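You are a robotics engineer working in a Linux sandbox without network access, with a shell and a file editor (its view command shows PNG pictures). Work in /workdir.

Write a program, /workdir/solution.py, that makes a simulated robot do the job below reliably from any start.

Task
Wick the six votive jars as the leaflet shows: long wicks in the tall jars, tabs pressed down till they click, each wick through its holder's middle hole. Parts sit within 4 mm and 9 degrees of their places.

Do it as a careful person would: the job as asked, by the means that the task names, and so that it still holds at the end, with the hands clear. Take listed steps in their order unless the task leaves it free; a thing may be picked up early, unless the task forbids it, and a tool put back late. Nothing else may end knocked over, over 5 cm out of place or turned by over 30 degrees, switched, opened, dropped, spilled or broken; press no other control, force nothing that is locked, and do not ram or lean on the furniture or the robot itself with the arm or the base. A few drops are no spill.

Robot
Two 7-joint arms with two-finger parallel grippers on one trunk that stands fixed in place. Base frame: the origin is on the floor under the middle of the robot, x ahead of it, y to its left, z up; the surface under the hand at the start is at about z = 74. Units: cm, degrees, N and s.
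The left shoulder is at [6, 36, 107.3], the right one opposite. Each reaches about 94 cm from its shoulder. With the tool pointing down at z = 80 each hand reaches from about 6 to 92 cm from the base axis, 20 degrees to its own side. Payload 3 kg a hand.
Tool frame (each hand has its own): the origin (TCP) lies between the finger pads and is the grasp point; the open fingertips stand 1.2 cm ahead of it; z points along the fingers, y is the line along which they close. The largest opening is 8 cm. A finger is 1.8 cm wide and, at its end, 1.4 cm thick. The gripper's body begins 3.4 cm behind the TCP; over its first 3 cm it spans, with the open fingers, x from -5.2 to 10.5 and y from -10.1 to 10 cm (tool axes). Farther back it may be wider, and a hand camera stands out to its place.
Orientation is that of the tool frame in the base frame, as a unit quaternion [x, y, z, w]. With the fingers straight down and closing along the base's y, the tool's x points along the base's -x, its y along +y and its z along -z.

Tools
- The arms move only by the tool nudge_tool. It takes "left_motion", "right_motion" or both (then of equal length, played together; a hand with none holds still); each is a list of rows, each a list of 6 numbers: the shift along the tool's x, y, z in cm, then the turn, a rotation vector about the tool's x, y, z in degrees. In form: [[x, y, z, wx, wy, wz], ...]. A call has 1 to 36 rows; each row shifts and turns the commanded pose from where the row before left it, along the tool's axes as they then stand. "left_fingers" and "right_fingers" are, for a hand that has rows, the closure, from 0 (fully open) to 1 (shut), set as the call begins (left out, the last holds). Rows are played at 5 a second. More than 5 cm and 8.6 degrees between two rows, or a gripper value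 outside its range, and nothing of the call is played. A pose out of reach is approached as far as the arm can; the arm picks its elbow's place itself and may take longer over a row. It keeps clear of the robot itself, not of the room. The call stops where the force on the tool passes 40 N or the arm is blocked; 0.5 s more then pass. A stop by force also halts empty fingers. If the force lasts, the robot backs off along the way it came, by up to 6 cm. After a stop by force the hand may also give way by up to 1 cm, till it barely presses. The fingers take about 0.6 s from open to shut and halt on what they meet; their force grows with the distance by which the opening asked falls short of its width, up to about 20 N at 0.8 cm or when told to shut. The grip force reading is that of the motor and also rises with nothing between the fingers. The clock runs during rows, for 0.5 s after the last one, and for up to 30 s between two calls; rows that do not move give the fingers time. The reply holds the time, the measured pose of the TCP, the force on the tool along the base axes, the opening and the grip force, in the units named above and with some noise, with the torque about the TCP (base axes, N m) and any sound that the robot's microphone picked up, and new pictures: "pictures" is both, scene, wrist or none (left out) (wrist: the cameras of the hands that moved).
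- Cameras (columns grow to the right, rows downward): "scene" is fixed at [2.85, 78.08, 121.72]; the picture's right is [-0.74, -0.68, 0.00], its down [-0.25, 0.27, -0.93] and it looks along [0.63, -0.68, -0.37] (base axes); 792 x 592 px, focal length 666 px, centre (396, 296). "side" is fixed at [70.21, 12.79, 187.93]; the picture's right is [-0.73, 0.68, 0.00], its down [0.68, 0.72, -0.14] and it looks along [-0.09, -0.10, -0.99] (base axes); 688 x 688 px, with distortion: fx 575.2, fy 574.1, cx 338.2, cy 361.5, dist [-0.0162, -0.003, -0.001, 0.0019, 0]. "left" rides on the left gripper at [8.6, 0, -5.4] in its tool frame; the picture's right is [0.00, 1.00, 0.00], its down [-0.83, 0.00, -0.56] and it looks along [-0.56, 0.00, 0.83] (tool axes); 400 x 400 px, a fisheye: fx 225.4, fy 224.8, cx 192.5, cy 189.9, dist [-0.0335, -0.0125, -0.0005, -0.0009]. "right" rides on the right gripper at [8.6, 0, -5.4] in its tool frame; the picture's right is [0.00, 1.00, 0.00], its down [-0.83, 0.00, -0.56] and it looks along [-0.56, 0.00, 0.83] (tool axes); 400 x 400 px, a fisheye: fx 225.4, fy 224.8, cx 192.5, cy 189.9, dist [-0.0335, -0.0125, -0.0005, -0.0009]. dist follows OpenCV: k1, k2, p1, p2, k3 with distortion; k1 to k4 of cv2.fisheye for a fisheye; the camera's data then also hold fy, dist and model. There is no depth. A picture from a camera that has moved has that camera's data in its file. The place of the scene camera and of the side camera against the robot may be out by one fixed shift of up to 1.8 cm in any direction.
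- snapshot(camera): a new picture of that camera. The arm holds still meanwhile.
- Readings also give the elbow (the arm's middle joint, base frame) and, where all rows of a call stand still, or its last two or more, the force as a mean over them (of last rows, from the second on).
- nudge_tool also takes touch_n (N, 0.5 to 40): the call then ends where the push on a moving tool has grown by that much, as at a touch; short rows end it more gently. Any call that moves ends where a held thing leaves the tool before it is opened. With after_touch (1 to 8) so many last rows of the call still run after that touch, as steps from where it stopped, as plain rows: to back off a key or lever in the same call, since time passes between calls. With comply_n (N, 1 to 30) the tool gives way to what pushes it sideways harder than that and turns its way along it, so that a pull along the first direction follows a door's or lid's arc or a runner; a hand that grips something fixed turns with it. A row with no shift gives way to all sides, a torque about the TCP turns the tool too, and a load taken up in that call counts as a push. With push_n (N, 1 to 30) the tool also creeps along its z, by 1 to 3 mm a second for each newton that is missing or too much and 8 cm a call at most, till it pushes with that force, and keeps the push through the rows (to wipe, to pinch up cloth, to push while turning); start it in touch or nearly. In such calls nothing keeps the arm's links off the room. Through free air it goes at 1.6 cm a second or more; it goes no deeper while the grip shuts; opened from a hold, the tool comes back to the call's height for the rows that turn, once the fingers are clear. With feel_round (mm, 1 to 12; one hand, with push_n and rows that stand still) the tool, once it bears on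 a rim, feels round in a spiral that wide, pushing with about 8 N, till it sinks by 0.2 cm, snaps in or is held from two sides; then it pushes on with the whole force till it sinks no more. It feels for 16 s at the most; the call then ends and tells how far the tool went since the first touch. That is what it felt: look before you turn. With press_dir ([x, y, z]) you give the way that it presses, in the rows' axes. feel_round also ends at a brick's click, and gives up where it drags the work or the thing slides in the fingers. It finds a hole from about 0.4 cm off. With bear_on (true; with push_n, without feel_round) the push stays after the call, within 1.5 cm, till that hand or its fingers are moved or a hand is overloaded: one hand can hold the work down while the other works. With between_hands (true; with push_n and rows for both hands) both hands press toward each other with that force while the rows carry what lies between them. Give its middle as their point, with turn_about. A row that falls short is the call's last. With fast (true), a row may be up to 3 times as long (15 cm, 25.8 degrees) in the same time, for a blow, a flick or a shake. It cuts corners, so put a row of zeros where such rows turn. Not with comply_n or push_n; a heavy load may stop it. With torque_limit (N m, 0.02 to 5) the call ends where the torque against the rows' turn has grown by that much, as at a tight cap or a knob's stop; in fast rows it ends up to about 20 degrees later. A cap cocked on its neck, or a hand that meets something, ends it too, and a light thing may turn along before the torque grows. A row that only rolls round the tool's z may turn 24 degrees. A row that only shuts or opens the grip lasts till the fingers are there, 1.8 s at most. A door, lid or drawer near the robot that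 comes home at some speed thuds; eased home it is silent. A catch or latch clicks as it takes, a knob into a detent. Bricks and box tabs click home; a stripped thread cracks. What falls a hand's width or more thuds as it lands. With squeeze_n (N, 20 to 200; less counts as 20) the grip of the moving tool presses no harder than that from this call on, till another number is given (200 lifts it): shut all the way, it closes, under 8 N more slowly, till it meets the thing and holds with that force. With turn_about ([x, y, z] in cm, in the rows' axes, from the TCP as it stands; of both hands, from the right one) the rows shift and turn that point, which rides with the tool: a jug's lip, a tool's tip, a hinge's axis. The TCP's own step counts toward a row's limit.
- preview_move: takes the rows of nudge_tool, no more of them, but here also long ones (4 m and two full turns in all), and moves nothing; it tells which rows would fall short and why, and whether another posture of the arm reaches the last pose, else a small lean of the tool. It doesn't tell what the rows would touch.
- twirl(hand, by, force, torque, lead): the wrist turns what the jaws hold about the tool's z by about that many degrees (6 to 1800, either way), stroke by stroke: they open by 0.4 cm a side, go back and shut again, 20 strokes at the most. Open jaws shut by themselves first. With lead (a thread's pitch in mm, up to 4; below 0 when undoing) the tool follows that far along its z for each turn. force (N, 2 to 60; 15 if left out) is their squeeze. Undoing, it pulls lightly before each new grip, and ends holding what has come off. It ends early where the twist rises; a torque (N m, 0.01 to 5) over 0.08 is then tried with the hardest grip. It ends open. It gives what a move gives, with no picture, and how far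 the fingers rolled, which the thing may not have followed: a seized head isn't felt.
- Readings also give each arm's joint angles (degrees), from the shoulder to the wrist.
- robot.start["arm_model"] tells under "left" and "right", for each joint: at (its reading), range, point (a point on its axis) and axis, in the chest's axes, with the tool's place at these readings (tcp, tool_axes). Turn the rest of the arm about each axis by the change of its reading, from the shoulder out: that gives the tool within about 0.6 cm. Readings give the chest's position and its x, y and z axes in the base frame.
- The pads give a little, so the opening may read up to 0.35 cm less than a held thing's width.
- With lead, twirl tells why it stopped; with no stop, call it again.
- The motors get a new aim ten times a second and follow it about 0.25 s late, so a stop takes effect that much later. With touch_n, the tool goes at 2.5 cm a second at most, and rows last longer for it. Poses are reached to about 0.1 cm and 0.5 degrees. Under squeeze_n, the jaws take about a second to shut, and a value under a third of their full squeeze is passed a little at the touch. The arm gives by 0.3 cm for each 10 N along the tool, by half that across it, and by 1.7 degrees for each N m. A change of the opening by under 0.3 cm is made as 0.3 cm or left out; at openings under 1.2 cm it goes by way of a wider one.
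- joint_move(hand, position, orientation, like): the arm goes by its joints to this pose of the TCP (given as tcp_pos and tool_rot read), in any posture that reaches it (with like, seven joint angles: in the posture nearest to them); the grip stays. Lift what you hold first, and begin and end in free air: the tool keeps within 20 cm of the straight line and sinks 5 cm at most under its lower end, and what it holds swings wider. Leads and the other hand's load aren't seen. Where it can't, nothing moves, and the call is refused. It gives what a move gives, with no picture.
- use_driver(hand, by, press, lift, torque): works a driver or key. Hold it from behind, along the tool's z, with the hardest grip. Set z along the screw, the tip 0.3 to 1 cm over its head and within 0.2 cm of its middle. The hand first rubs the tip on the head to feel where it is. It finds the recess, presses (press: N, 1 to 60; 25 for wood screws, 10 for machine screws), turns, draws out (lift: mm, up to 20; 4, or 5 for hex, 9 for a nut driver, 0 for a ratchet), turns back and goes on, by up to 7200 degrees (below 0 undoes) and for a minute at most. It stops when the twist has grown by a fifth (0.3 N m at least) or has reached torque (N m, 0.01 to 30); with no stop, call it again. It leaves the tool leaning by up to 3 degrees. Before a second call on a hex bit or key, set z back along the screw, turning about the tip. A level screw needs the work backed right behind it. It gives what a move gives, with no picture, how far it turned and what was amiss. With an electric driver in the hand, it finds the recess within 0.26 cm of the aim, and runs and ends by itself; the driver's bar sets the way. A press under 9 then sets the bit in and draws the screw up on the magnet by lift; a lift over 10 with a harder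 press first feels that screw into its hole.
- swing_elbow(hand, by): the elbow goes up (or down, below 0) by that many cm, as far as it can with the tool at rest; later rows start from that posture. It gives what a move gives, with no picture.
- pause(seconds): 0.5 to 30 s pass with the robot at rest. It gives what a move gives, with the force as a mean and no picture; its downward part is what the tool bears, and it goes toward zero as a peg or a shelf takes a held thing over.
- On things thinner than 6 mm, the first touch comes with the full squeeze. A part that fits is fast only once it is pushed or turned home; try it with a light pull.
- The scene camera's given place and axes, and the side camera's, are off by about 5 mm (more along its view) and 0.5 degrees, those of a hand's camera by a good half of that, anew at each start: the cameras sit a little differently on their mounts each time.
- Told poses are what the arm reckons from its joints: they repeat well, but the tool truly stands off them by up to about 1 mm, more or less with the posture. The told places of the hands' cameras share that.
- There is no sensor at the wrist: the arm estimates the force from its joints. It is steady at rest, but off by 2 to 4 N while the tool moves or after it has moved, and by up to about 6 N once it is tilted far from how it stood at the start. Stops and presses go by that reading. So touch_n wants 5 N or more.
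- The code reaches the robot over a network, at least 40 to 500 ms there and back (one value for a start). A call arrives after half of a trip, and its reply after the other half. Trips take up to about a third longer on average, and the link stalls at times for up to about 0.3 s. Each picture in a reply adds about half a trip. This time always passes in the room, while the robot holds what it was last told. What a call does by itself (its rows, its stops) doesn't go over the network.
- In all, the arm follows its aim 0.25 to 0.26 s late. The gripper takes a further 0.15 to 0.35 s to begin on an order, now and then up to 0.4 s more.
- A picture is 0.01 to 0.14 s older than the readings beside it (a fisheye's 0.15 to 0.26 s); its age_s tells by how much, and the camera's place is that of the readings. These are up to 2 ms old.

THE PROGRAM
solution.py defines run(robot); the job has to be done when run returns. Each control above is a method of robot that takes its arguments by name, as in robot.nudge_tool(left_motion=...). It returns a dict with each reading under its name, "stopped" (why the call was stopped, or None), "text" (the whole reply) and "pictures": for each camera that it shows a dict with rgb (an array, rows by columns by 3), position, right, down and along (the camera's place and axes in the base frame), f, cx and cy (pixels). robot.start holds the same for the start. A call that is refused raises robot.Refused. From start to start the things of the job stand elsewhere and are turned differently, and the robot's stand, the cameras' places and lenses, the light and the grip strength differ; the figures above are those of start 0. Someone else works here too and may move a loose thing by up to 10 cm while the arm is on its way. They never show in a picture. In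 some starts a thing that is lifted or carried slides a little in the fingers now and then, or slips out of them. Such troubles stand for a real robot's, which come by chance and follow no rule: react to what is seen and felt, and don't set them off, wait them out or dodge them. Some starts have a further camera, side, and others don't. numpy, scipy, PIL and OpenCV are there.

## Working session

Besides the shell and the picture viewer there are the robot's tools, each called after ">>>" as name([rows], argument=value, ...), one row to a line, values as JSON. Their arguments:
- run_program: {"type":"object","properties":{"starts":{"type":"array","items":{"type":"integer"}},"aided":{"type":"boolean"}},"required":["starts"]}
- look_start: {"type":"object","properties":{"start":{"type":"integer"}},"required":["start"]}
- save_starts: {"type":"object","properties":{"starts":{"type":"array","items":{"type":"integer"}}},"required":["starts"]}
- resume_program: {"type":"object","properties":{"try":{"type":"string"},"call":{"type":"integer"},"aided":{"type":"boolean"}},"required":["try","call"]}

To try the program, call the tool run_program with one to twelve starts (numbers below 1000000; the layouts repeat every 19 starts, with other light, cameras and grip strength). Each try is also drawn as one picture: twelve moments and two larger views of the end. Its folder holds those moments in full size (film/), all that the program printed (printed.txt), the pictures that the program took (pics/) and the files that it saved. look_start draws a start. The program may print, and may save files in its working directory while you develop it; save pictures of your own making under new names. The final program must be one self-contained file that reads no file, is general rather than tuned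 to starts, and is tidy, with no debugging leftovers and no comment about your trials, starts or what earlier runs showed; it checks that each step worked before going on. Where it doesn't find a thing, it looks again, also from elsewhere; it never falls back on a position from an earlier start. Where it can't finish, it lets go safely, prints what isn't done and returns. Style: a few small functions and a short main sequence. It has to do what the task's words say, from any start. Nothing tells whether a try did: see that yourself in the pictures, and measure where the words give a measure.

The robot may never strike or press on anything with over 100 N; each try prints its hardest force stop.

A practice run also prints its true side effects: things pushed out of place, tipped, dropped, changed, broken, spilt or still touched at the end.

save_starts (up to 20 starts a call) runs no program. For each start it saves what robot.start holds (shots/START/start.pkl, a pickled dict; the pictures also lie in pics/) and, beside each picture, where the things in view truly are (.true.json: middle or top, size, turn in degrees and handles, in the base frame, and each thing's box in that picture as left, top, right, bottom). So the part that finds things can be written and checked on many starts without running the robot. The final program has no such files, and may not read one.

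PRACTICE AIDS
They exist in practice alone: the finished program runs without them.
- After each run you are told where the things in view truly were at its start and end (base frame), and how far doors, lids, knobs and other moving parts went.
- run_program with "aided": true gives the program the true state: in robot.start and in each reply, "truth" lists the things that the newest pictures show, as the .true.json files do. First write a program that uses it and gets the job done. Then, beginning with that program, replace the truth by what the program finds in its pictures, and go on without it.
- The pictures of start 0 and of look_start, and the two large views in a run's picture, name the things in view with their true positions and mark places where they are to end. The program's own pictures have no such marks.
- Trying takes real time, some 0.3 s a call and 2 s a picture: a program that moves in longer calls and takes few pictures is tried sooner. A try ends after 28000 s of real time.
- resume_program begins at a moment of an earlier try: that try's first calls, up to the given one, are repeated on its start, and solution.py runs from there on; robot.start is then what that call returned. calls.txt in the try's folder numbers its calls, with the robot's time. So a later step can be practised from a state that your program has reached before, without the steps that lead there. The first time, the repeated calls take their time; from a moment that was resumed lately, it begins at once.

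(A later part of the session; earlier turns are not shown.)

>>> run_program(starts=[16,19,20,21,22,23,24,25,26,27,28,30], aided=true)

```text
start 16: the program ran to its end; ended at 2977 s after 944 calls; force stops 0; side effects: none; picture: runs/011_start16/film.png
truly, at the start (base frame, cm): pouring board middle [48.7, 18.2, 75.1], turned -177.0 degrees; tall votive jar middle [64.8, 59.1, 77.9], turned 178.0 degrees; small wick holder middle [43.0, -2.9, 76.5], turned -9.0 degrees; tall votive jar middle [56.4, 52.6, 77.9], turned 180.0 degrees; small wick holder middle [42.3, -7.2, 76.5], turned -9.0 degrees; tall votive jar middle [58.0, 40.7, 77.9], turned 176.0 degrees; small wick holder middle [41.6, -11.4, 76.5], turned -9.0 degrees; short votive jar middle [38.7, 39.5, 76.7], turned 128.0 degrees; small wick holder middle [40.9, -15.7, 76.5], turned -9.0 degrees; short votive jar middle [35.0, 50.9, 76.7], turned 60.0 degrees; small wick holder middle [40.2, -19.9, 76.5], turned -9.0 degrees; short votive jar middle [48.5, 65.0, 76.7], turned 118.0 degrees; small wick holder middle [39.6, -24.1, 76.5], turned -9.0 degrees; long wick middle [64.5, -5.6, 79.7], turned 82.0 degrees; long wick middle [63.9, -9.6, 79.7], turned 82.0 degrees; long wick middle [63.3, -13.5, 79.7], turned 82.0 degrees
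truly, at the end (base frame, cm): pouring board middle [48.7, 18.2, 75.1], turned -177.0 degrees; tall votive jar middle [58.9, 13.6, 78.9], turned 149.0 degrees; small wick holder middle [20.1, -0.5, 5.1], turned -115.0 degrees; tall votive jar middle [48.9, 13.1, 78.9], turned 134.0 degrees; small wick holder middle [58.9, 13.5, 82.5], turned 93.0 degrees; tall votive jar middle [38.8, 10.1, 79.1], turned 159.0 degrees; small wick holder middle [48.8, 13.1, 82.5], turned 93.0 degrees; short votive jar middle [48.4, 23.2, 77.7], turned 159.0 degrees; small wick holder middle [38.4, 6.7, 80.3], turned 152.0 degrees; short votive jar middle [58.4, 23.7, 77.7], turned -16.0 degrees; small wick holder middle [40.2, -19.9, 76.5], turned -9.0 degrees; short votive jar middle [29.9, 1.2, 76.9], turned 93.0 degrees; small wick holder middle [39.4, -22.6, 76.5], turned -5.0 degrees; long wick middle [58.9, 13.6, 80.5], turned -65.0 degrees; long wick middle [48.9, 13.1, 80.5], turned -51.0 degrees; long wick middle [38.6, 8.6, 79.7], turned 148.0 degrees
SB a short jar isn't where it w
SB a part slipped out of the fi
SB a part slipped out of the fi
SB the fingers didn't get hold 
SB the fingers didn't get hold 
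SB a pose is out of reach
SB a pose is out of reach
SB a part slipped out of the fi
SB a long wick isn't where it w
SB a part slipped out of the fi
SB a part slipped out of the fi
SB a part slipped out of the fi
SB a pose is out of reach
SB the fingers didn't get hold 
SB the fingers didn't get hold 
SB the fingers didn't get hold 
SB the fingers didn't get hold 
CRASH , line 1456, in call
    if _ST["calls"] > OPT.get("calls", 900) or _time.time() - _ST["t0"] > OPT.get("wall", 2100): raise KeyboardInterrupt("cap")
                                                                                                 ^^^^^^^^^^^^^^^^^^^^^^^^^^^^^^
KeyboardInterrupt: cap

VERDICT 7 bad; calls 927 clock 2977

start 19: the program ran to its end; ended at 2241 s after 894 calls; force stops 0; side effects: none; picture: runs/011_start19/film.png
truly, at the start (base frame, cm): pouring board middle [61.1, 7.4, 75.1], turned 8.0 degrees; tall votive jar middle [78.5, 30.0, 77.9], turned 34.0 degrees; small wick holder middle [55.7, -15.7, 76.5], turned 22.0 degrees; tall votive jar middle [81.9, 49.4, 77.9], turned 106.0 degrees; small wick holder middle [57.3, -19.7, 76.5], turned 22.0 degrees; tall votive jar middle [61.6, 27.4, 77.9], turned -28.0 degrees; small wick holder middle [58.9, -23.7, 76.5], turned 22.0 degrees; short votive jar middle [68.2, 51.4, 76.7], turned 51.0 degrees; small wick holder middle [60.6, -27.6, 76.5], turned 22.0 degrees; short votive jar middle [71.2, 39.5, 76.7], turned 2.0 degrees; small wick holder middle [62.2, -31.6, 76.5], turned 22.0 degrees; short votive jar middle [51.4, 27.8, 76.7], turned -93.0 degrees; small wick holder middle [63.8, -35.6, 76.5], turned 22.0 degrees; long wick middle [78.1, -13.1, 79.7], turned 81.0 degrees; long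 wick middle [77.4, -17.1, 79.7], turned 81.0 degrees; long wick middle [76.8, -21.0, 79.7], turned 81.0 degrees
truly, at the end (base frame, cm): pouring board middle [61.1, 7.4, 75.1], turned 8.0 degrees; tall votive jar middle [61.8, 2.3, 78.9], turned -127.0 degrees; small wick holder middle [58.9, -9.6, 74.5], turned 34.0 degrees; tall votive jar middle [71.7, 4.0, 78.9], turned 61.0 degrees; small wick holder middle [60.2, 12.3, 80.1], turned 98.0 degrees; tall votive jar middle [51.9, 1.0, 78.9], turned -42.0 degrees; small wick holder middle [50.2, 10.9, 80.1], turned 97.0 degrees; short votive jar middle [70.2, 13.9, 77.7], turned 0.0 degrees; small wick holder middle [71.7, 4.1, 82.5], turned 98.0 degrees; short votive jar middle [60.3, 12.4, 77.7], turned -28.0 degrees; small wick holder middle [61.8, 2.3, 82.5], turned 95.0 degrees; short votive jar middle [50.4, 10.9, 77.7], turned -109.0 degrees; small wick holder middle [51.8, 0.9, 82.5], turned 98.0 degrees; long wick middle [71.7, 4.0, 80.5], turned 139.0 degrees; long wick middle [61.8, 2.3, 80.5], turned 142.0 degrees; long wick middle [51.9, 1.0, 80.5], turned 95.0 degrees
SB a part slipped out of the fi
SB a part slipped out of the fi
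SB a part slipped out of the fi
SB the fingers didn't get hold 
SB a part slipped out of the fi
SB the fingers didn't get hold 
SB a long wick isn't where it w
SB a part slipped out of the fi
Not fitted: ['holder']
VERDICT 1 bad; calls 880 clock 2241

start 20: the program ran to its end; ended at 1040 s after 512 calls; force stops 0; side effects: none; picture: runs/011_start20/film.png
truly, at the start (base frame, cm): pouring board middle [48.3, 23.7, 75.1], turned 6.0 degrees; tall votive jar middle [52.4, 55.3, 77.9], turned 172.0 degrees; small wick holder middle [34.7, 4.9, 76.5], turned 24.0 degrees; tall votive jar middle [57.2, 66.8, 77.9], turned -52.0 degrees; small wick holder middle [36.4, 0.9, 76.5], turned 24.0 degrees; tall votive jar middle [36.1, 57.7, 77.9], turned 144.0 degrees; small wick holder middle [38.1, -3.0, 76.5], turned 24.0 degrees; short votive jar middle [60.8, 49.0, 76.7], turned 83.0 degrees; small wick holder middle [39.9, -6.9, 76.5], turned 24.0 degrees; short votive jar middle [34.4, 43.9, 76.7], turned 174.0 degrees; small wick holder middle [41.6, -10.9, 76.5], turned 24.0 degrees; short votive jar middle [40.6, 75.1, 76.7], turned -126.0 degrees; small wick holder middle [43.3, -14.8, 76.5], turned 24.0 degrees; long wick middle [59.2, -1.1, 79.7], turned 123.0 degrees; long wick middle [61.3, -4.4, 79.7], turned 123.0 degrees; long wick middle [63.5, -7.8, 79.7], turned 123.0 degrees
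truly, at the end (base frame, cm): pouring board middle [48.3, 23.7, 75.1], turned 6.0 degrees; tall votive jar middle [39.0, 17.6, 78.9], turned 126.0 degrees; small wick holder middle [47.8, 28.7, 80.1], turned 94.0 degrees; tall votive jar middle [58.8, 19.8, 78.9], turned -99.0 degrees; small wick holder middle [57.7, 29.5, 80.1], turned -84.0 degrees; tall votive jar middle [48.8, 18.8, 78.9], turned 101.0 degrees; small wick holder middle [37.6, 27.5, 80.1], turned 96.0 degrees; short votive jar middle [37.7, 27.6, 77.7], turned 23.0 degrees; small wick holder middle [59.0, 19.8, 82.5], turned 94.0 degrees; short votive jar middle [57.7, 29.6, 77.7], turned -154.0 degrees; small wick holder middle [48.7, 18.9, 82.5], turned 96.0 degrees; short votive jar middle [47.8, 28.7, 77.7], turned -127.0 degrees; small wick holder middle [39.0, 17.5, 82.5], turned 96.0 degrees; long wick middle [58.8, 19.8, 80.5], turned 124.0 degrees; long wick middle [48.8, 18.8, 80.5], turned 141.0 degrees; long wick middle [39.0, 17.6, 80.5], turned 163.0 degrees
SB a part slipped out of the fi
SB a part slipped out of the fi
SB a part slipped out of the fi
SB a pose is out of reach
SB a part slipped out of the fi
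All six jars are wicked.
VERDICT 0 bad; calls 503 clock 1040

start 21: the program ran to its end; ended at 1027 s after 494 calls; force stops 0; side effects: none; picture: runs/011_start21/film.png
truly, at the start (base frame, cm): pouring board middle [51.0, 23.5, 75.1], turned -83.0 degrees; tall votive jar middle [51.7, 50.5, 77.9], turned 111.0 degrees; small wick holder middle [40.5, 2.8, 76.5], turned 8.0 degrees; tall votive jar middle [67.3, 64.5, 77.9], turned 137.0 degrees; small wick holder middle [41.1, -1.4, 76.5], turned 8.0 degrees; tall votive jar middle [42.0, 69.1, 77.9], turned 11.0 degrees; small wick holder middle [41.8, -5.7, 76.5], turned 8.0 degrees; short votive jar middle [66.6, 53.6, 76.7], turned -3.0 degrees; small wick holder middle [42.4, -9.9, 76.5], turned 8.0 degrees; short votive jar middle [54.4, 67.2, 76.7], turned -31.0 degrees; small wick holder middle [43.0, -14.2, 76.5], turned 8.0 degrees; short votive jar middle [40.4, 47.2, 76.7], turned 168.0 degrees; small wick holder middle [43.6, -18.4, 76.5], turned 8.0 degrees; long wick middle [61.7, -1.6, 79.7], turned 72.0 degrees; long wick middle [60.4, -5.4, 79.7], turned 72.0 degrees; long wick middle [59.2, -9.2, 79.7], turned 72.0 degrees
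truly, at the end (base frame, cm): pouring board middle [51.0, 23.5, 75.1], turned -83.0 degrees; tall votive jar middle [57.2, 14.1, 78.9], turned 81.0 degrees; small wick holder middle [56.0, 24.2, 82.5], turned 6.0 degrees; tall votive jar middle [56.0, 24.1, 78.9], turned 92.0 degrees; small wick holder middle [54.6, 34.1, 82.5], turned 6.0 degrees; tall votive jar middle [54.7, 34.1, 78.9], turned -35.0 degrees; small wick holder middle [46.0, 22.9, 80.1], turned 4.0 degrees; short votive jar middle [46.0, 23.0, 77.7], turned -38.0 degrees; small wick holder middle [44.7, 32.8, 80.1], turned 7.0 degrees; short votive jar middle [44.8, 32.7, 77.7], turned -61.0 degrees; small wick holder middle [47.0, 12.9, 80.1], turned 5.0 degrees; short votive jar middle [47.2, 12.9, 77.7], turned 138.0 degrees; small wick holder middle [57.2, 14.1, 82.5], turned 6.0 degrees; long wick middle [56.0, 24.1, 80.5], turned 93.0 degrees; long wick middle [54.7, 34.1, 80.5], turned 108.0 degrees; long wick middle [57.2, 14.1, 80.5], turned 86.0 degrees
SB a part slipped out of the fi
SB a part slipped out of the fi
SB a part slipped out of the fi
SB a part slipped out of the fi
All six jars are wicked.
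VERDICT 0 bad; calls 482 clock 1027

start 22: the program ran to its end; ended at 946 s after 429 calls; force stops 0; side effects: none; picture: runs/011_start22/film.png
truly, at the start (base frame, cm): pouring board middle [63.3, 19.9, 75.1], turned 81.0 degrees; tall votive jar middle [70.3, 54.5, 77.9], turned 154.0 degrees; small wick holder middle [57.6, -0.9, 76.5], turned 11.0 degrees; tall votive jar middle [80.2, 49.6, 77.9], turned 173.0 degrees; small wick holder middle [58.4, -5.1, 76.5], turned 11.0 degrees; tall votive jar middle [87.0, 59.9, 77.9], turned -74.0 degrees; small wick holder middle [59.2, -9.3, 76.5], turned 11.0 degrees; short votive jar middle [57.9, 45.1, 76.7], turned 74.0 degrees; small wick holder middle [60.0, -13.6, 76.5], turned 11.0 degrees; short votive jar middle [54.8, 69.9, 76.7], turned 169.0 degrees; small wick holder middle [60.8, -17.8, 76.5], turned 11.0 degrees; short votive jar middle [68.4, 42.2, 76.7], turned 165.0 degrees; small wick holder middle [61.5, -22.0, 76.5], turned 11.0 degrees; long wick middle [80.6, -3.3, 79.7], turned 100.0 degrees; long wick middle [81.3, -7.3, 79.7], turned 100.0 degrees; long wick middle [81.9, -11.2, 79.7], turned 100.0 degrees
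truly, at the end (base frame, cm): pouring board middle [63.3, 19.9, 75.1], turned 81.0 degrees; tall votive jar middle [68.3, 19.0, 78.9], turned 124.0 degrees; small wick holder middle [59.9, 30.4, 80.1], turned -10.0 degrees; tall votive jar middle [66.7, 9.2, 78.9], turned 142.0 degrees; small wick holder middle [68.4, 18.9, 82.5], turned -9.0 degrees; tall votive jar middle [69.8, 28.9, 78.9], turned -91.0 degrees; small wick holder middle [69.8, 28.7, 82.5], turned -11.0 degrees; short votive jar middle [58.3, 20.6, 77.7], turned 58.0 degrees; small wick holder middle [58.5, 20.8, 80.1], turned -14.0 degrees; short votive jar middle [59.9, 30.5, 77.7], turned 140.0 degrees; small wick holder middle [56.8, 10.8, 80.1], turned -9.0 degrees; short votive jar middle [56.8, 10.7, 77.7], turned 165.0 degrees; small wick holder middle [66.7, 9.2, 82.5], turned -9.0 degrees; long wick middle [69.8, 28.9, 80.5], turned 100.0 degrees; long wick middle [68.3, 19.0, 80.5], turned 115.0 degrees; long wick middle [66.7, 9.2, 80.5], turned 113.0 degrees
SB a part slipped out of the fi
SB a part slipped out of the fi
All six jars are wicked.
VERDICT 0 bad; calls 424 clock 946

start 23: the program ran to its end; ended at 994 s after 441 calls; force stops 0; side effects: none; picture: runs/011_start23/film.png
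truly, at the start (base frame, cm): pouring board middle [64.1, 10.8, 75.1], turned -109.0 degrees; tall votive jar middle [70.0, 39.3, 77.9], turned 157.0 degrees; small wick holder middle [60.9, -13.0, 76.5], turned 18.0 degrees; tall votive jar middle [54.9, 52.9, 77.9], turned 115.0 degrees; small wick holder middle [62.2, -17.1, 76.5], turned 18.0 degrees; tall votive jar middle [72.2, 52.0, 77.9], turned 8.0 degrees; small wick holder middle [63.5, -21.2, 76.5], turned 18.0 degrees; short votive jar middle [81.8, 44.0, 76.7], turned 97.0 degrees; small wick holder middle [64.8, -25.3, 76.5], turned 18.0 degrees; short votive jar middle [83.5, 30.8, 76.7], turned 90.0 degrees; small wick holder middle [66.1, -29.4, 76.5], turned 18.0 degrees; short votive jar middle [57.2, 41.5, 76.7], turned -93.0 degrees; small wick holder middle [67.4, -33.5, 76.5], turned 18.0 degrees; long wick middle [78.9, -11.8, 79.7], turned 89.0 degrees; long wick middle [78.8, -15.8, 79.7], turned 89.0 degrees; long wick middle [78.8, -19.8, 79.7], turned 89.0 degrees
truly, at the end (base frame, cm): pouring board middle [64.1, 10.8, 75.1], turned -109.0 degrees; tall votive jar middle [65.4, -0.2, 78.9], turned 138.0 degrees; small wick holder middle [72.2, 18.6, 82.5], turned -19.0 degrees; tall votive jar middle [72.1, 18.6, 78.9], turned 86.0 degrees; small wick holder middle [62.5, 21.9, 80.1], turned -19.0 degrees; tall votive jar middle [68.9, 9.2, 78.9], turned -23.0 degrees; small wick holder middle [59.2, 12.6, 80.1], turned -20.0 degrees; short votive jar middle [59.3, 12.5, 77.7], turned 81.0 degrees; small wick holder middle [56.0, 3.2, 80.1], turned -19.0 degrees; short votive jar middle [62.6, 21.9, 77.7], turned 90.0 degrees; small wick holder middle [68.8, 9.2, 82.5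], turned -19.0 degrees; short votive jar middle [56.1, 3.1, 77.7], turned -123.0 degrees; small wick holder middle [65.4, 0.0, 82.5], turned -22.0 degrees; long wick middle [72.1, 18.6, 80.5], turned 117.0 degrees; long wick middle [68.9, 9.2, 80.5], turned 102.0 degrees; long wick middle [65.4, -0.2, 80.5], turned 99.0 degrees
SB a tall jar isn't where it wa
SB a part slipped out of the fi
SB a part slipped out of the fi
All six jars are wicked.
VERDICT 0 bad; calls 436 clock 994

start 24: the program ran to its end; ended at 3002 s after 1004 calls; force stops 0; side effects: none; picture: runs/011_start24/film.png
truly, at the start (base frame, cm): pouring board middle [53.9, 14.7, 75.1], turned 167.0 degrees; tall votive jar middle [62.6, 32.7, 77.9], turned 93.0 degrees; small wick holder middle [50.7, -10.8, 76.5], turned 4.0 degrees; tall votive jar middle [44.0, 66.2, 77.9], turned 17.0 degrees; small wick holder middle [51.0, -15.1, 76.5], turned 4.0 degrees; tall votive jar middle [45.8, 55.4, 77.9], turned -170.0 degrees; small wick holder middle [51.3, -19.4, 76.5], turned 4.0 degrees; short votive jar middle [47.2, 36.6, 76.7], turned 149.0 degrees; small wick holder middle [51.6, -23.7, 76.5], turned 4.0 degrees; short votive jar middle [64.0, 53.0, 76.7], turned 79.0 degrees; small wick holder middle [51.9, -27.9, 76.5], turned 4.0 degrees; short votive jar middle [54.8, 48.1, 76.7], turned -155.0 degrees; small wick holder middle [52.2, -32.2, 76.5], turned 4.0 degrees; long wick middle [63.0, -8.0, 79.7], turned 86.0 degrees; long wick middle [62.7, -12.0, 79.7], turned 86.0 degrees; long wick middle [62.5, -16.0, 79.7], turned 86.0 degrees
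truly, at the end (base frame, cm): pouring board middle [53.7, 13.7, 75.1], turned 170.0 degrees; tall votive jar middle [43.0, 10.4, 78.9], turned 63.0 degrees; small wick holder middle [51.6, -8.1, 75.4], turned 103.0 degrees; tall votive jar middle [62.7, 7.0, 78.9], turned -42.0 degrees; small wick holder middle [51.9, -15.6, 76.7], turned 29.0 degrees; tall votive jar middle [52.8, 8.7, 78.9], turned 133.0 degrees; small wick holder middle [52.7, -18.8, 76.5], turned -7.0 degrees; short votive jar middle [54.5, 18.6, 77.7], turned 98.0 degrees; small wick holder middle [52.7, -23.0, 76.5], turned 12.0 degrees; short votive jar middle [44.6, 20.2, 77.7], turned 4.0 degrees; small wick holder middle [42.5, -1.5, 74.5], turned 44.0 degrees; short votive jar middle [64.4, 16.9, 77.7], turned -137.0 degrees; small wick holder middle [41.9, -2.1, 74.8], turned 46.0 degrees; long wick middle [52.8, 8.7, 80.5], turned 108.0 degrees; long wick middle [62.7, 7.0, 80.5], turned -172.0 degrees; long wick middle [43.0, 10.4, 80.5], turned 116.0 degrees
SB a jar didn't go into its poc
SB a part slipped out of the fi
SB the fingers didn't get hold 
SB the fingers didn't get hold 
SB a part slipped out of the fi
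SB a part slipped out of the fi
SB the fingers didn't get hold 
SB a holder didn't go over its 
SB a part slipped out of the fi
SB the fingers didn't get hold 
SB the fingers didn't get hold 
CRASH , line 1456, in call
    if _ST["calls"] > OPT.get("calls", 900) or _time.time() - _ST["t0"] > OPT.get("wall", 2100): raise KeyboardInterrupt("cap")
                                                                                                 ^^^^^^^^^^^^^^^^^^^^^^^^^^^^^^
KeyboardInterrupt: cap

VERDICT 6 bad; calls 996 clock 3002

start 25: the program ran to its end; ended at 2235 s after 701 calls; force stops 1, the hardest at 40 N; side effects: none; picture: runs/011_start25/film.png
truly, at the start (base frame, cm): pouring board middle [51.3, 13.6, 75.1], turned -98.0 degrees; tall votive jar middle [51.3, 36.7, 77.9], turned 35.0 degrees; small wick holder middle [36.2, -6.6, 76.5], turned -1.0 degrees; tall votive jar middle [62.4, 55.0, 77.9], turned -156.0 degrees; small wick holder middle [36.1, -10.9, 76.5], turned -1.0 degrees; tall votive jar middle [58.5, 67.3, 77.9], turned 169.0 degrees; small wick holder middle [36.0, -15.2, 76.5], turned -1.0 degrees; short votive jar middle [40.4, 46.8, 76.7], turned -60.0 degrees; small wick holder middle [36.0, -19.5, 76.5], turned -1.0 degrees; short votive jar middle [33.9, 26.3, 76.7], turned -107.0 degrees; small wick holder middle [35.9, -23.8, 76.5], turned -1.0 degrees; short votive jar middle [48.8, 57.5, 76.7], turned -138.0 degrees; small wick holder middle [35.9, -28.1, 76.5], turned -1.0 degrees; long wick middle [47.0, -7.0, 79.7], turned 97.0 degrees; long wick middle [47.5, -11.0, 79.7], turned 97.0 degrees; long wick middle [48.0, -15.0, 79.7], turned 97.0 degrees
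truly, at the end (base frame, cm): pouring board middle [51.3, 13.6, 75.1], turned -98.0 degrees; tall votive jar middle [54.7, 3.0, 78.9], turned 5.0 degrees; small wick holder middle [36.2, -6.6, 76.5], turned -1.0 degrees; tall votive jar middle [56.2, 12.8, 78.9], turned 174.0 degrees; small wick holder middle [35.7, -10.8, 76.5], turned -1.0 degrees; tall votive jar middle [57.6, 22.9, 78.9], turned 141.0 degrees; small wick holder middle [36.7, -15.6, 76.5], turned -4.0 degrees; short votive jar middle [46.3, 14.3, 77.7], turned -105.0 degrees; small wick holder middle [40.9, -13.7, 75.9], turned 2.0 degrees; short votive jar middle [44.9, 4.4, 77.7], turned -139.0 degrees; small wick holder middle [35.9, -23.8, 76.5], turned -1.0 degrees; short votive jar middle [47.8, 24.2, 77.7], turned 177.0 degrees; small wick holder middle [35.9, -28.1, 76.5], turned -1.0 degrees; long wick middle [57.6, 22.9, 80.5], turned 131.0 degrees; long wick middle [56.2, 12.8, 80.5], turned 116.0 degrees; long wick middle [54.7, 3.0, 80.5], turned 96.0 degrees
SB a tall jar isn't where it wa
SB a part slipped out of the fi
SB a part slipped out of the fi
SB a part slipped out of the fi
SB a part slipped out of the fi
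SB the fingers didn't get hold 
SB the fingers didn't get hold 
SB the fingers didn't get hold 
SB a pose is out of reach
SB the fingers didn't get hold 
SB the fingers didn't get hold 
SB the fingers didn't get hold 
SB the fingers didn't get hold 
SB the fingers didn't get hold 
SB the fingers didn't get hold 
SB the fingers didn't get hold 
SB the fingers didn't get hold 
CRASH , line 1456, in call
    if _ST["calls"] > OPT.get("calls", 900) or _time.time() - _ST["t0"] > OPT.get("wall", 2100): raise KeyboardInterrupt("cap")
                                                                                                 ^^^^^^^^^^^^^^^^^^^^^^^^^^^^^^
KeyboardInterrupt: cap

VERDICT 6 bad; calls 693 clock 2235

start 26: the program ran to its end; ended at 3292 s after 1118 calls; force stops 0; side effects: none; picture: runs/011_start26/film.png
truly, at the start (base frame, cm): pouring board middle [58.7, 11.7, 75.1], turned -12.0 degrees; tall votive jar middle [44.4, 47.9, 77.9], turned -49.0 degrees; small wick holder middle [47.9, -8.5, 76.5], turned 26.0 degrees; tall votive jar middle [84.0, 36.8, 77.9], turned -16.0 degrees; small wick holder middle [49.8, -12.4, 76.5], turned 26.0 degrees; tall votive jar middle [67.8, 47.3, 77.9], turned -8.0 degrees; small wick holder middle [51.6, -16.3, 76.5], turned 26.0 degrees; short votive jar middle [60.0, 33.6, 76.7], turned -27.0 degrees; small wick holder middle [53.5, -20.2, 76.5], turned 26.0 degrees; short votive jar middle [42.9, 60.8, 76.7], turned -8.0 degrees; small wick holder middle [55.3, -24.1, 76.5], turned 26.0 degrees; short votive jar middle [55.8, 48.1, 76.7], turned -102.0 degrees; small wick holder middle [57.2, -27.9, 76.5], turned 26.0 degrees; long wick middle [72.6, -9.4, 79.7], turned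 78.0 degrees; long wick middle [71.8, -13.3, 79.7], turned 78.0 degrees; long wick middle [71.0, -17.2, 79.7], turned 78.0 degrees
truly, at the end (base frame, cm): pouring board middle [58.7, 11.7, 75.1], turned -12.0 degrees; tall votive jar middle [47.8, 8.9, 78.9], turned -98.0 degrees; small wick holder middle [47.9, -8.5, 76.5], turned 26.0 degrees; tall votive jar middle [67.4, 4.8, 78.9], turned -31.0 degrees; small wick holder middle [49.8, -12.4, 76.5], turned 26.0 degrees; tall votive jar middle [57.6, 6.9, 78.9], turned -53.0 degrees; small wick holder middle [51.6, -16.3, 76.5], turned 26.0 degrees; short votive jar middle [49.9, 18.7, 77.7], turned -102.0 degrees; small wick holder middle [53.5, -20.2, 76.5], turned 26.0 degrees; short votive jar middle [69.6, 14.6, 77.7], turned -7.0 degrees; small wick holder middle [61.9, -8.0, 75.0], turned 0.0 degrees; short votive jar middle [59.8, 16.8, 77.7], turned -173.0 degrees; small wick holder middle [47.8, 8.9, 82.5], turned 78.0 degrees; long wick middle [57.6, 6.9, 80.5], turned 97.0 degrees; long wick middle [47.8, 8.9, 80.5], turned 108.0 degrees; long wick middle [67.4, 4.8, 80.5], turned -132.0 degrees
SB a part slipped out of the fi
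SB a part slipped out of the fi
SB a part slipped out of the fi
SB a part slipped out of the fi
SB a part slipped out of the fi
SB a pose is out of reach
SB a pose is out of reach
SB a pose is out of reach
SB the fingers didn't get hold 
SB a long wick isn't where it w
SB a part slipped out of the fi
SB the fingers didn't get hold 
SB a short wick isn't where it 
SB the fingers didn't get hold 
SB the fingers didn't get hold 
SB the fingers didn't get hold 
SB the arm was stopped on its w
SB the arm was stopped on its w
SB the arm was stopped on its w
CRASH , line 1456, in call
    if _ST["calls"] > OPT.get("calls", 900) or _time.time() - _ST["t0"] > OPT.get("wall", 2100): raise KeyboardInterrupt("cap")
                                                                                                 ^^^^^^^^^^^^^^^^^^^^^^^^^^^^^^
KeyboardInterrupt: cap

VERDICT 5 bad; calls 1101 clock 3292

start 27: the program ran to its end; ended at 1651 s after 688 calls; force stops 0; side effects: none; picture: runs/011_start27/film.png
truly, at the start (base frame, cm): pouring board middle [55.7, 21.5, 75.1], turned -92.0 degrees; tall votive jar middle [38.9, 18.5, 77.9], turned -20.0 degrees; small wick holder middle [47.3, 1.5, 76.5], turned -13.0 degrees; tall votive jar middle [56.9, 45.9, 77.9], turned 111.0 degrees; small wick holder middle [46.3, -2.7, 76.5], turned -13.0 degrees; tall votive jar middle [73.4, 61.7, 77.9], turned -52.0 degrees; small wick holder middle [45.3, -6.9, 76.5], turned -13.0 degrees; short votive jar middle [50.9, 57.9, 76.7], turned 65.0 degrees; small wick holder middle [44.3, -11.1, 76.5], turned -13.0 degrees; short votive jar middle [40.7, 42.5, 76.7], turned 48.0 degrees; small wick holder middle [43.3, -15.3, 76.5], turned -13.0 degrees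; short votive jar middle [40.3, 58.1, 76.7], turned 174.0 degrees; small wick holder middle [42.3, -19.5, 76.5], turned -13.0 degrees; long wick middle [64.2, -6.9, 79.7], turned 76.0 degrees; long wick middle [63.3, -10.8, 79.7], turned 76.0 degrees; long wick middle [62.3, -14.7, 79.7], turned 76.0 degrees
truly, at the end (base frame, cm): pouring board middle [55.7, 21.5, 75.1], turned -92.0 degrees; tall votive jar middle [60.4, 11.3, 78.9], turned -32.0 degrees; small wick holder middle [50.6, 21.5, 80.1], turned -2.0 degrees; tall votive jar middle [60.6, 21.4, 78.9], turned 95.0 degrees; small wick holder middle [50.5, 5.2, 74.5], turned -5.0 degrees; tall votive jar middle [60.9, 31.3, 78.9], turned -67.0 degrees; small wick holder middle [60.6, 21.3, 82.5], turned -2.0 degrees; short votive jar middle [50.6, 21.5, 77.7], turned 21.0 degrees; small wick holder middle [50.2, 11.4, 80.1], turned 178.0 degrees; short votive jar middle [50.3, 11.5, 77.7], turned 1.0 degrees; small wick holder middle [60.9, 31.2, 82.5], turned -2.0 degrees; short votive jar middle [50.9, 31.6, 77.7], turned 144.0 degrees; small wick holder middle [60.4, 11.3, 82.5], turned 0.0 degrees; long wick middle [60.6, 21.4, 80.5], turned 93.0 degrees; long wick middle [60.9, 31.3, 80.5], turned 108.0 degrees; long wick middle [60.4, 11.3, 80.5], turned 95.0 degrees
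SB a tall jar isn't where it wa
SB a part slipped out of the fi
SB a part slipped out of the fi
SB a part slipped out of the fi
SB a part slipped out of the fi
SB a pose is out of reach
SB a pose is out of reach
SB a pose is out of reach
SB a pose is out of reach
SB the fingers didn't get hold 
SB a pose is out of reach
SB a pose is out of reach
SB a pose is out of reach
SB a pose is out of reach
SB a short wick isn't where it 
SB a part slipped out of the fi
SB a part slipped out of the fi
SB a part slipped out of the fi
Not fitted: ['holder']
VERDICT 1 bad; calls 673 clock 1651

start 28: the program ran to its end; ended at 1137 s after 542 calls; force stops 0; side effects: none; picture: runs/011_start28/film.png
truly, at the start (base frame, cm): pouring board middle [57.8, 23.4, 75.1], turned -163.0 degrees; tall votive jar middle [42.7, 43.8, 77.9], turned 176.0 degrees; small wick holder middle [48.7, -2.0, 76.5], turned 27.0 degrees; tall votive jar middle [72.9, 46.4, 77.9], turned 102.0 degrees; small wick holder middle [50.7, -5.8, 76.5], turned 27.0 degrees; tall votive jar middle [53.4, 50.2, 77.9], turned 25.0 degrees; small wick holder middle [52.6, -9.7, 76.5], turned 27.0 degrees; short votive jar middle [45.0, 52.2, 76.7], turned -87.0 degrees; small wick holder middle [54.6, -13.5, 76.5], turned 27.0 degrees; short votive jar middle [46.5, 64.4, 76.7], turned -47.0 degrees; small wick holder middle [56.5, -17.3, 76.5], turned 27.0 degrees; short votive jar middle [67.8, 75.5, 76.7], turned -142.0 degrees; small wick holder middle [58.5, -21.2, 76.5], turned 27.0 degrees; long wick middle [68.7, 4.2, 79.7], turned 107.0 degrees; long wick middle [69.9, 0.4, 79.7], turned 107.0 degrees; long wick middle [71.0, -3.5, 79.7], turned 107.0 degrees
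truly, at the end (base frame, cm): pouring board middle [57.8, 23.4, 75.1], turned -163.0 degrees; tall votive jar middle [49.5, 15.6, 78.9], turned 129.0 degrees; small wick holder middle [68.8, 21.4, 82.5], turned -77.0 degrees; tall votive jar middle [59.1, 18.5, 78.9], turned 85.0 degrees; small wick holder middle [65.6, 31.1, 80.1], turned -73.0 degrees; tall votive jar middle [68.7, 21.5, 78.9], turned 33.0 degrees; small wick holder middle [56.3, 28.2, 80.1], turned -75.0 degrees; short votive jar middle [46.7, 25.3, 77.7], turned -132.0 degrees; small wick holder middle [46.4, 25.4, 80.1], turned 108.0 degrees; short votive jar middle [56.2, 28.2, 77.7], turned -108.0 degrees; small wick holder middle [58.9, 18.5, 82.5], turned 106.0 degrees; short votive jar middle [65.8, 31.1, 77.7], turned 158.0 degrees; small wick holder middle [49.4, 15.7, 82.5], turned 107.0 degrees; long wick middle [68.7, 21.5, 80.5], turned 123.0 degrees; long wick middle [59.1, 18.5, 80.5], turned 116.0 degrees; long wick middle [49.5, 15.6, 80.5], turned 116.0 degrees
SB a part slipped out of the fi
SB a part slipped out of the fi
SB a part slipped out of the fi
SB a part slipped out of the fi
All six jars are wicked.
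VERDICT 1 bad; calls 530 clock 1137

start 30: the program ran to its end; ended at 2613 s after 789 calls; force stops 1, the hardest at 40 N; side effects: none; picture: runs/011_start30/film.png
truly, at the start (base frame, cm): pouring board middle [58.9, 19.7, 75.1], turned -94.0 degrees; tall votive jar middle [47.2, 43.8, 77.9], turned 159.0 degrees; small wick holder middle [51.1, -1.7, 76.5], turned -3.0 degrees; tall votive jar middle [78.7, 53.1, 77.9], turned -56.0 degrees; small wick holder middle [50.9, -6.0, 76.5], turned -3.0 degrees; tall votive jar middle [49.2, 66.6, 77.9], turned -46.0 degrees; small wick holder middle [50.6, -10.3, 76.5], turned -3.0 degrees; short votive jar middle [73.1, 63.2, 76.7], turned 21.0 degrees; small wick holder middle [50.3, -14.6, 76.5], turned -3.0 degrees; short votive jar middle [61.6, 68.1, 76.7], turned -123.0 degrees; small wick holder middle [50.1, -18.9, 76.5], turned -3.0 degrees; short votive jar middle [55.5, 53.5, 76.7], turned 32.0 degrees; small wick holder middle [49.8, -23.2, 76.5], turned -3.0 degrees; long wick middle [70.5, -6.8, 79.7], turned 79.0 degrees; long wick middle [69.7, -10.7, 79.7], turned 79.0 degrees; long wick middle [68.9, -14.7, 79.7], turned 79.0 degrees
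truly, at the end (base frame, cm): pouring board middle [58.9, 19.7, 75.1], turned -94.0 degrees; tall votive jar middle [63.0, 9.3, 78.9], turned 114.0 degrees; small wick holder middle [51.1, -1.8, 76.5], turned -3.0 degrees; tall votive jar middle [63.8, 19.3, 78.9], turned -87.0 degrees; small wick holder middle [50.8, -6.1, 76.5], turned -4.0 degrees; tall votive jar middle [64.6, 29.3, 78.9], turned -78.0 degrees; small wick holder middle [50.6, -9.9, 76.5], turned 2.0 degrees; short votive jar middle [53.9, 20.0, 77.7], turned -6.0 degrees; small wick holder middle [50.4, -14.0, 76.5], turned -2.0 degrees; short votive jar middle [54.7, 30.0, 77.7], turned -142.0 degrees; small wick holder middle [50.1, -18.9, 76.5], turned -3.0 degrees; short votive jar middle [53.1, 10.0, 77.7], turned -12.0 degrees; small wick holder middle [54.8, -12.0, 75.9], turned -13.0 degrees; long wick middle [64.6, 29.3, 80.5], turned 95.0 degrees; long wick middle [63.8, 19.3, 80.5], turned 19.0 degrees; long wick middle [63.0, 9.3, 80.5], turned -27.0 degrees
SB a part slipped out of the fi
SB a part slipped out of the fi
SB a part slipped out of the fi
SB a part slipped out of the fi
SB a part slipped out of the fi
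SB a part slipped out of the fi
SB the fingers didn't get hold 
SB the fingers didn't get hold 
SB the fingers didn't get hold 
SB a part slipped out of the fi
SB a pose is out of reach
SB a pose is out of reach
SB the fingers didn't get hold 
SB the fingers didn't get hold 
SB the fingers didn't get hold 
SB a pose is out of reach
SB a pose is out of reach
SB the fingers didn't get hold 
SB a pose is out of reach
SB a pose is out of reach
CRASH , line 1456, in call
    if _ST["calls"] > OPT.get("calls", 900) or _time.time() - _ST["t0"] > OPT.get("wall", 2100): raise KeyboardInterrupt("cap")
                                                                                                 ^^^^^^^^^^^^^^^^^^^^^^^^^^^^^^
KeyboardInterrupt: cap

VERDICT 6 bad; calls 772 clock 2551
```

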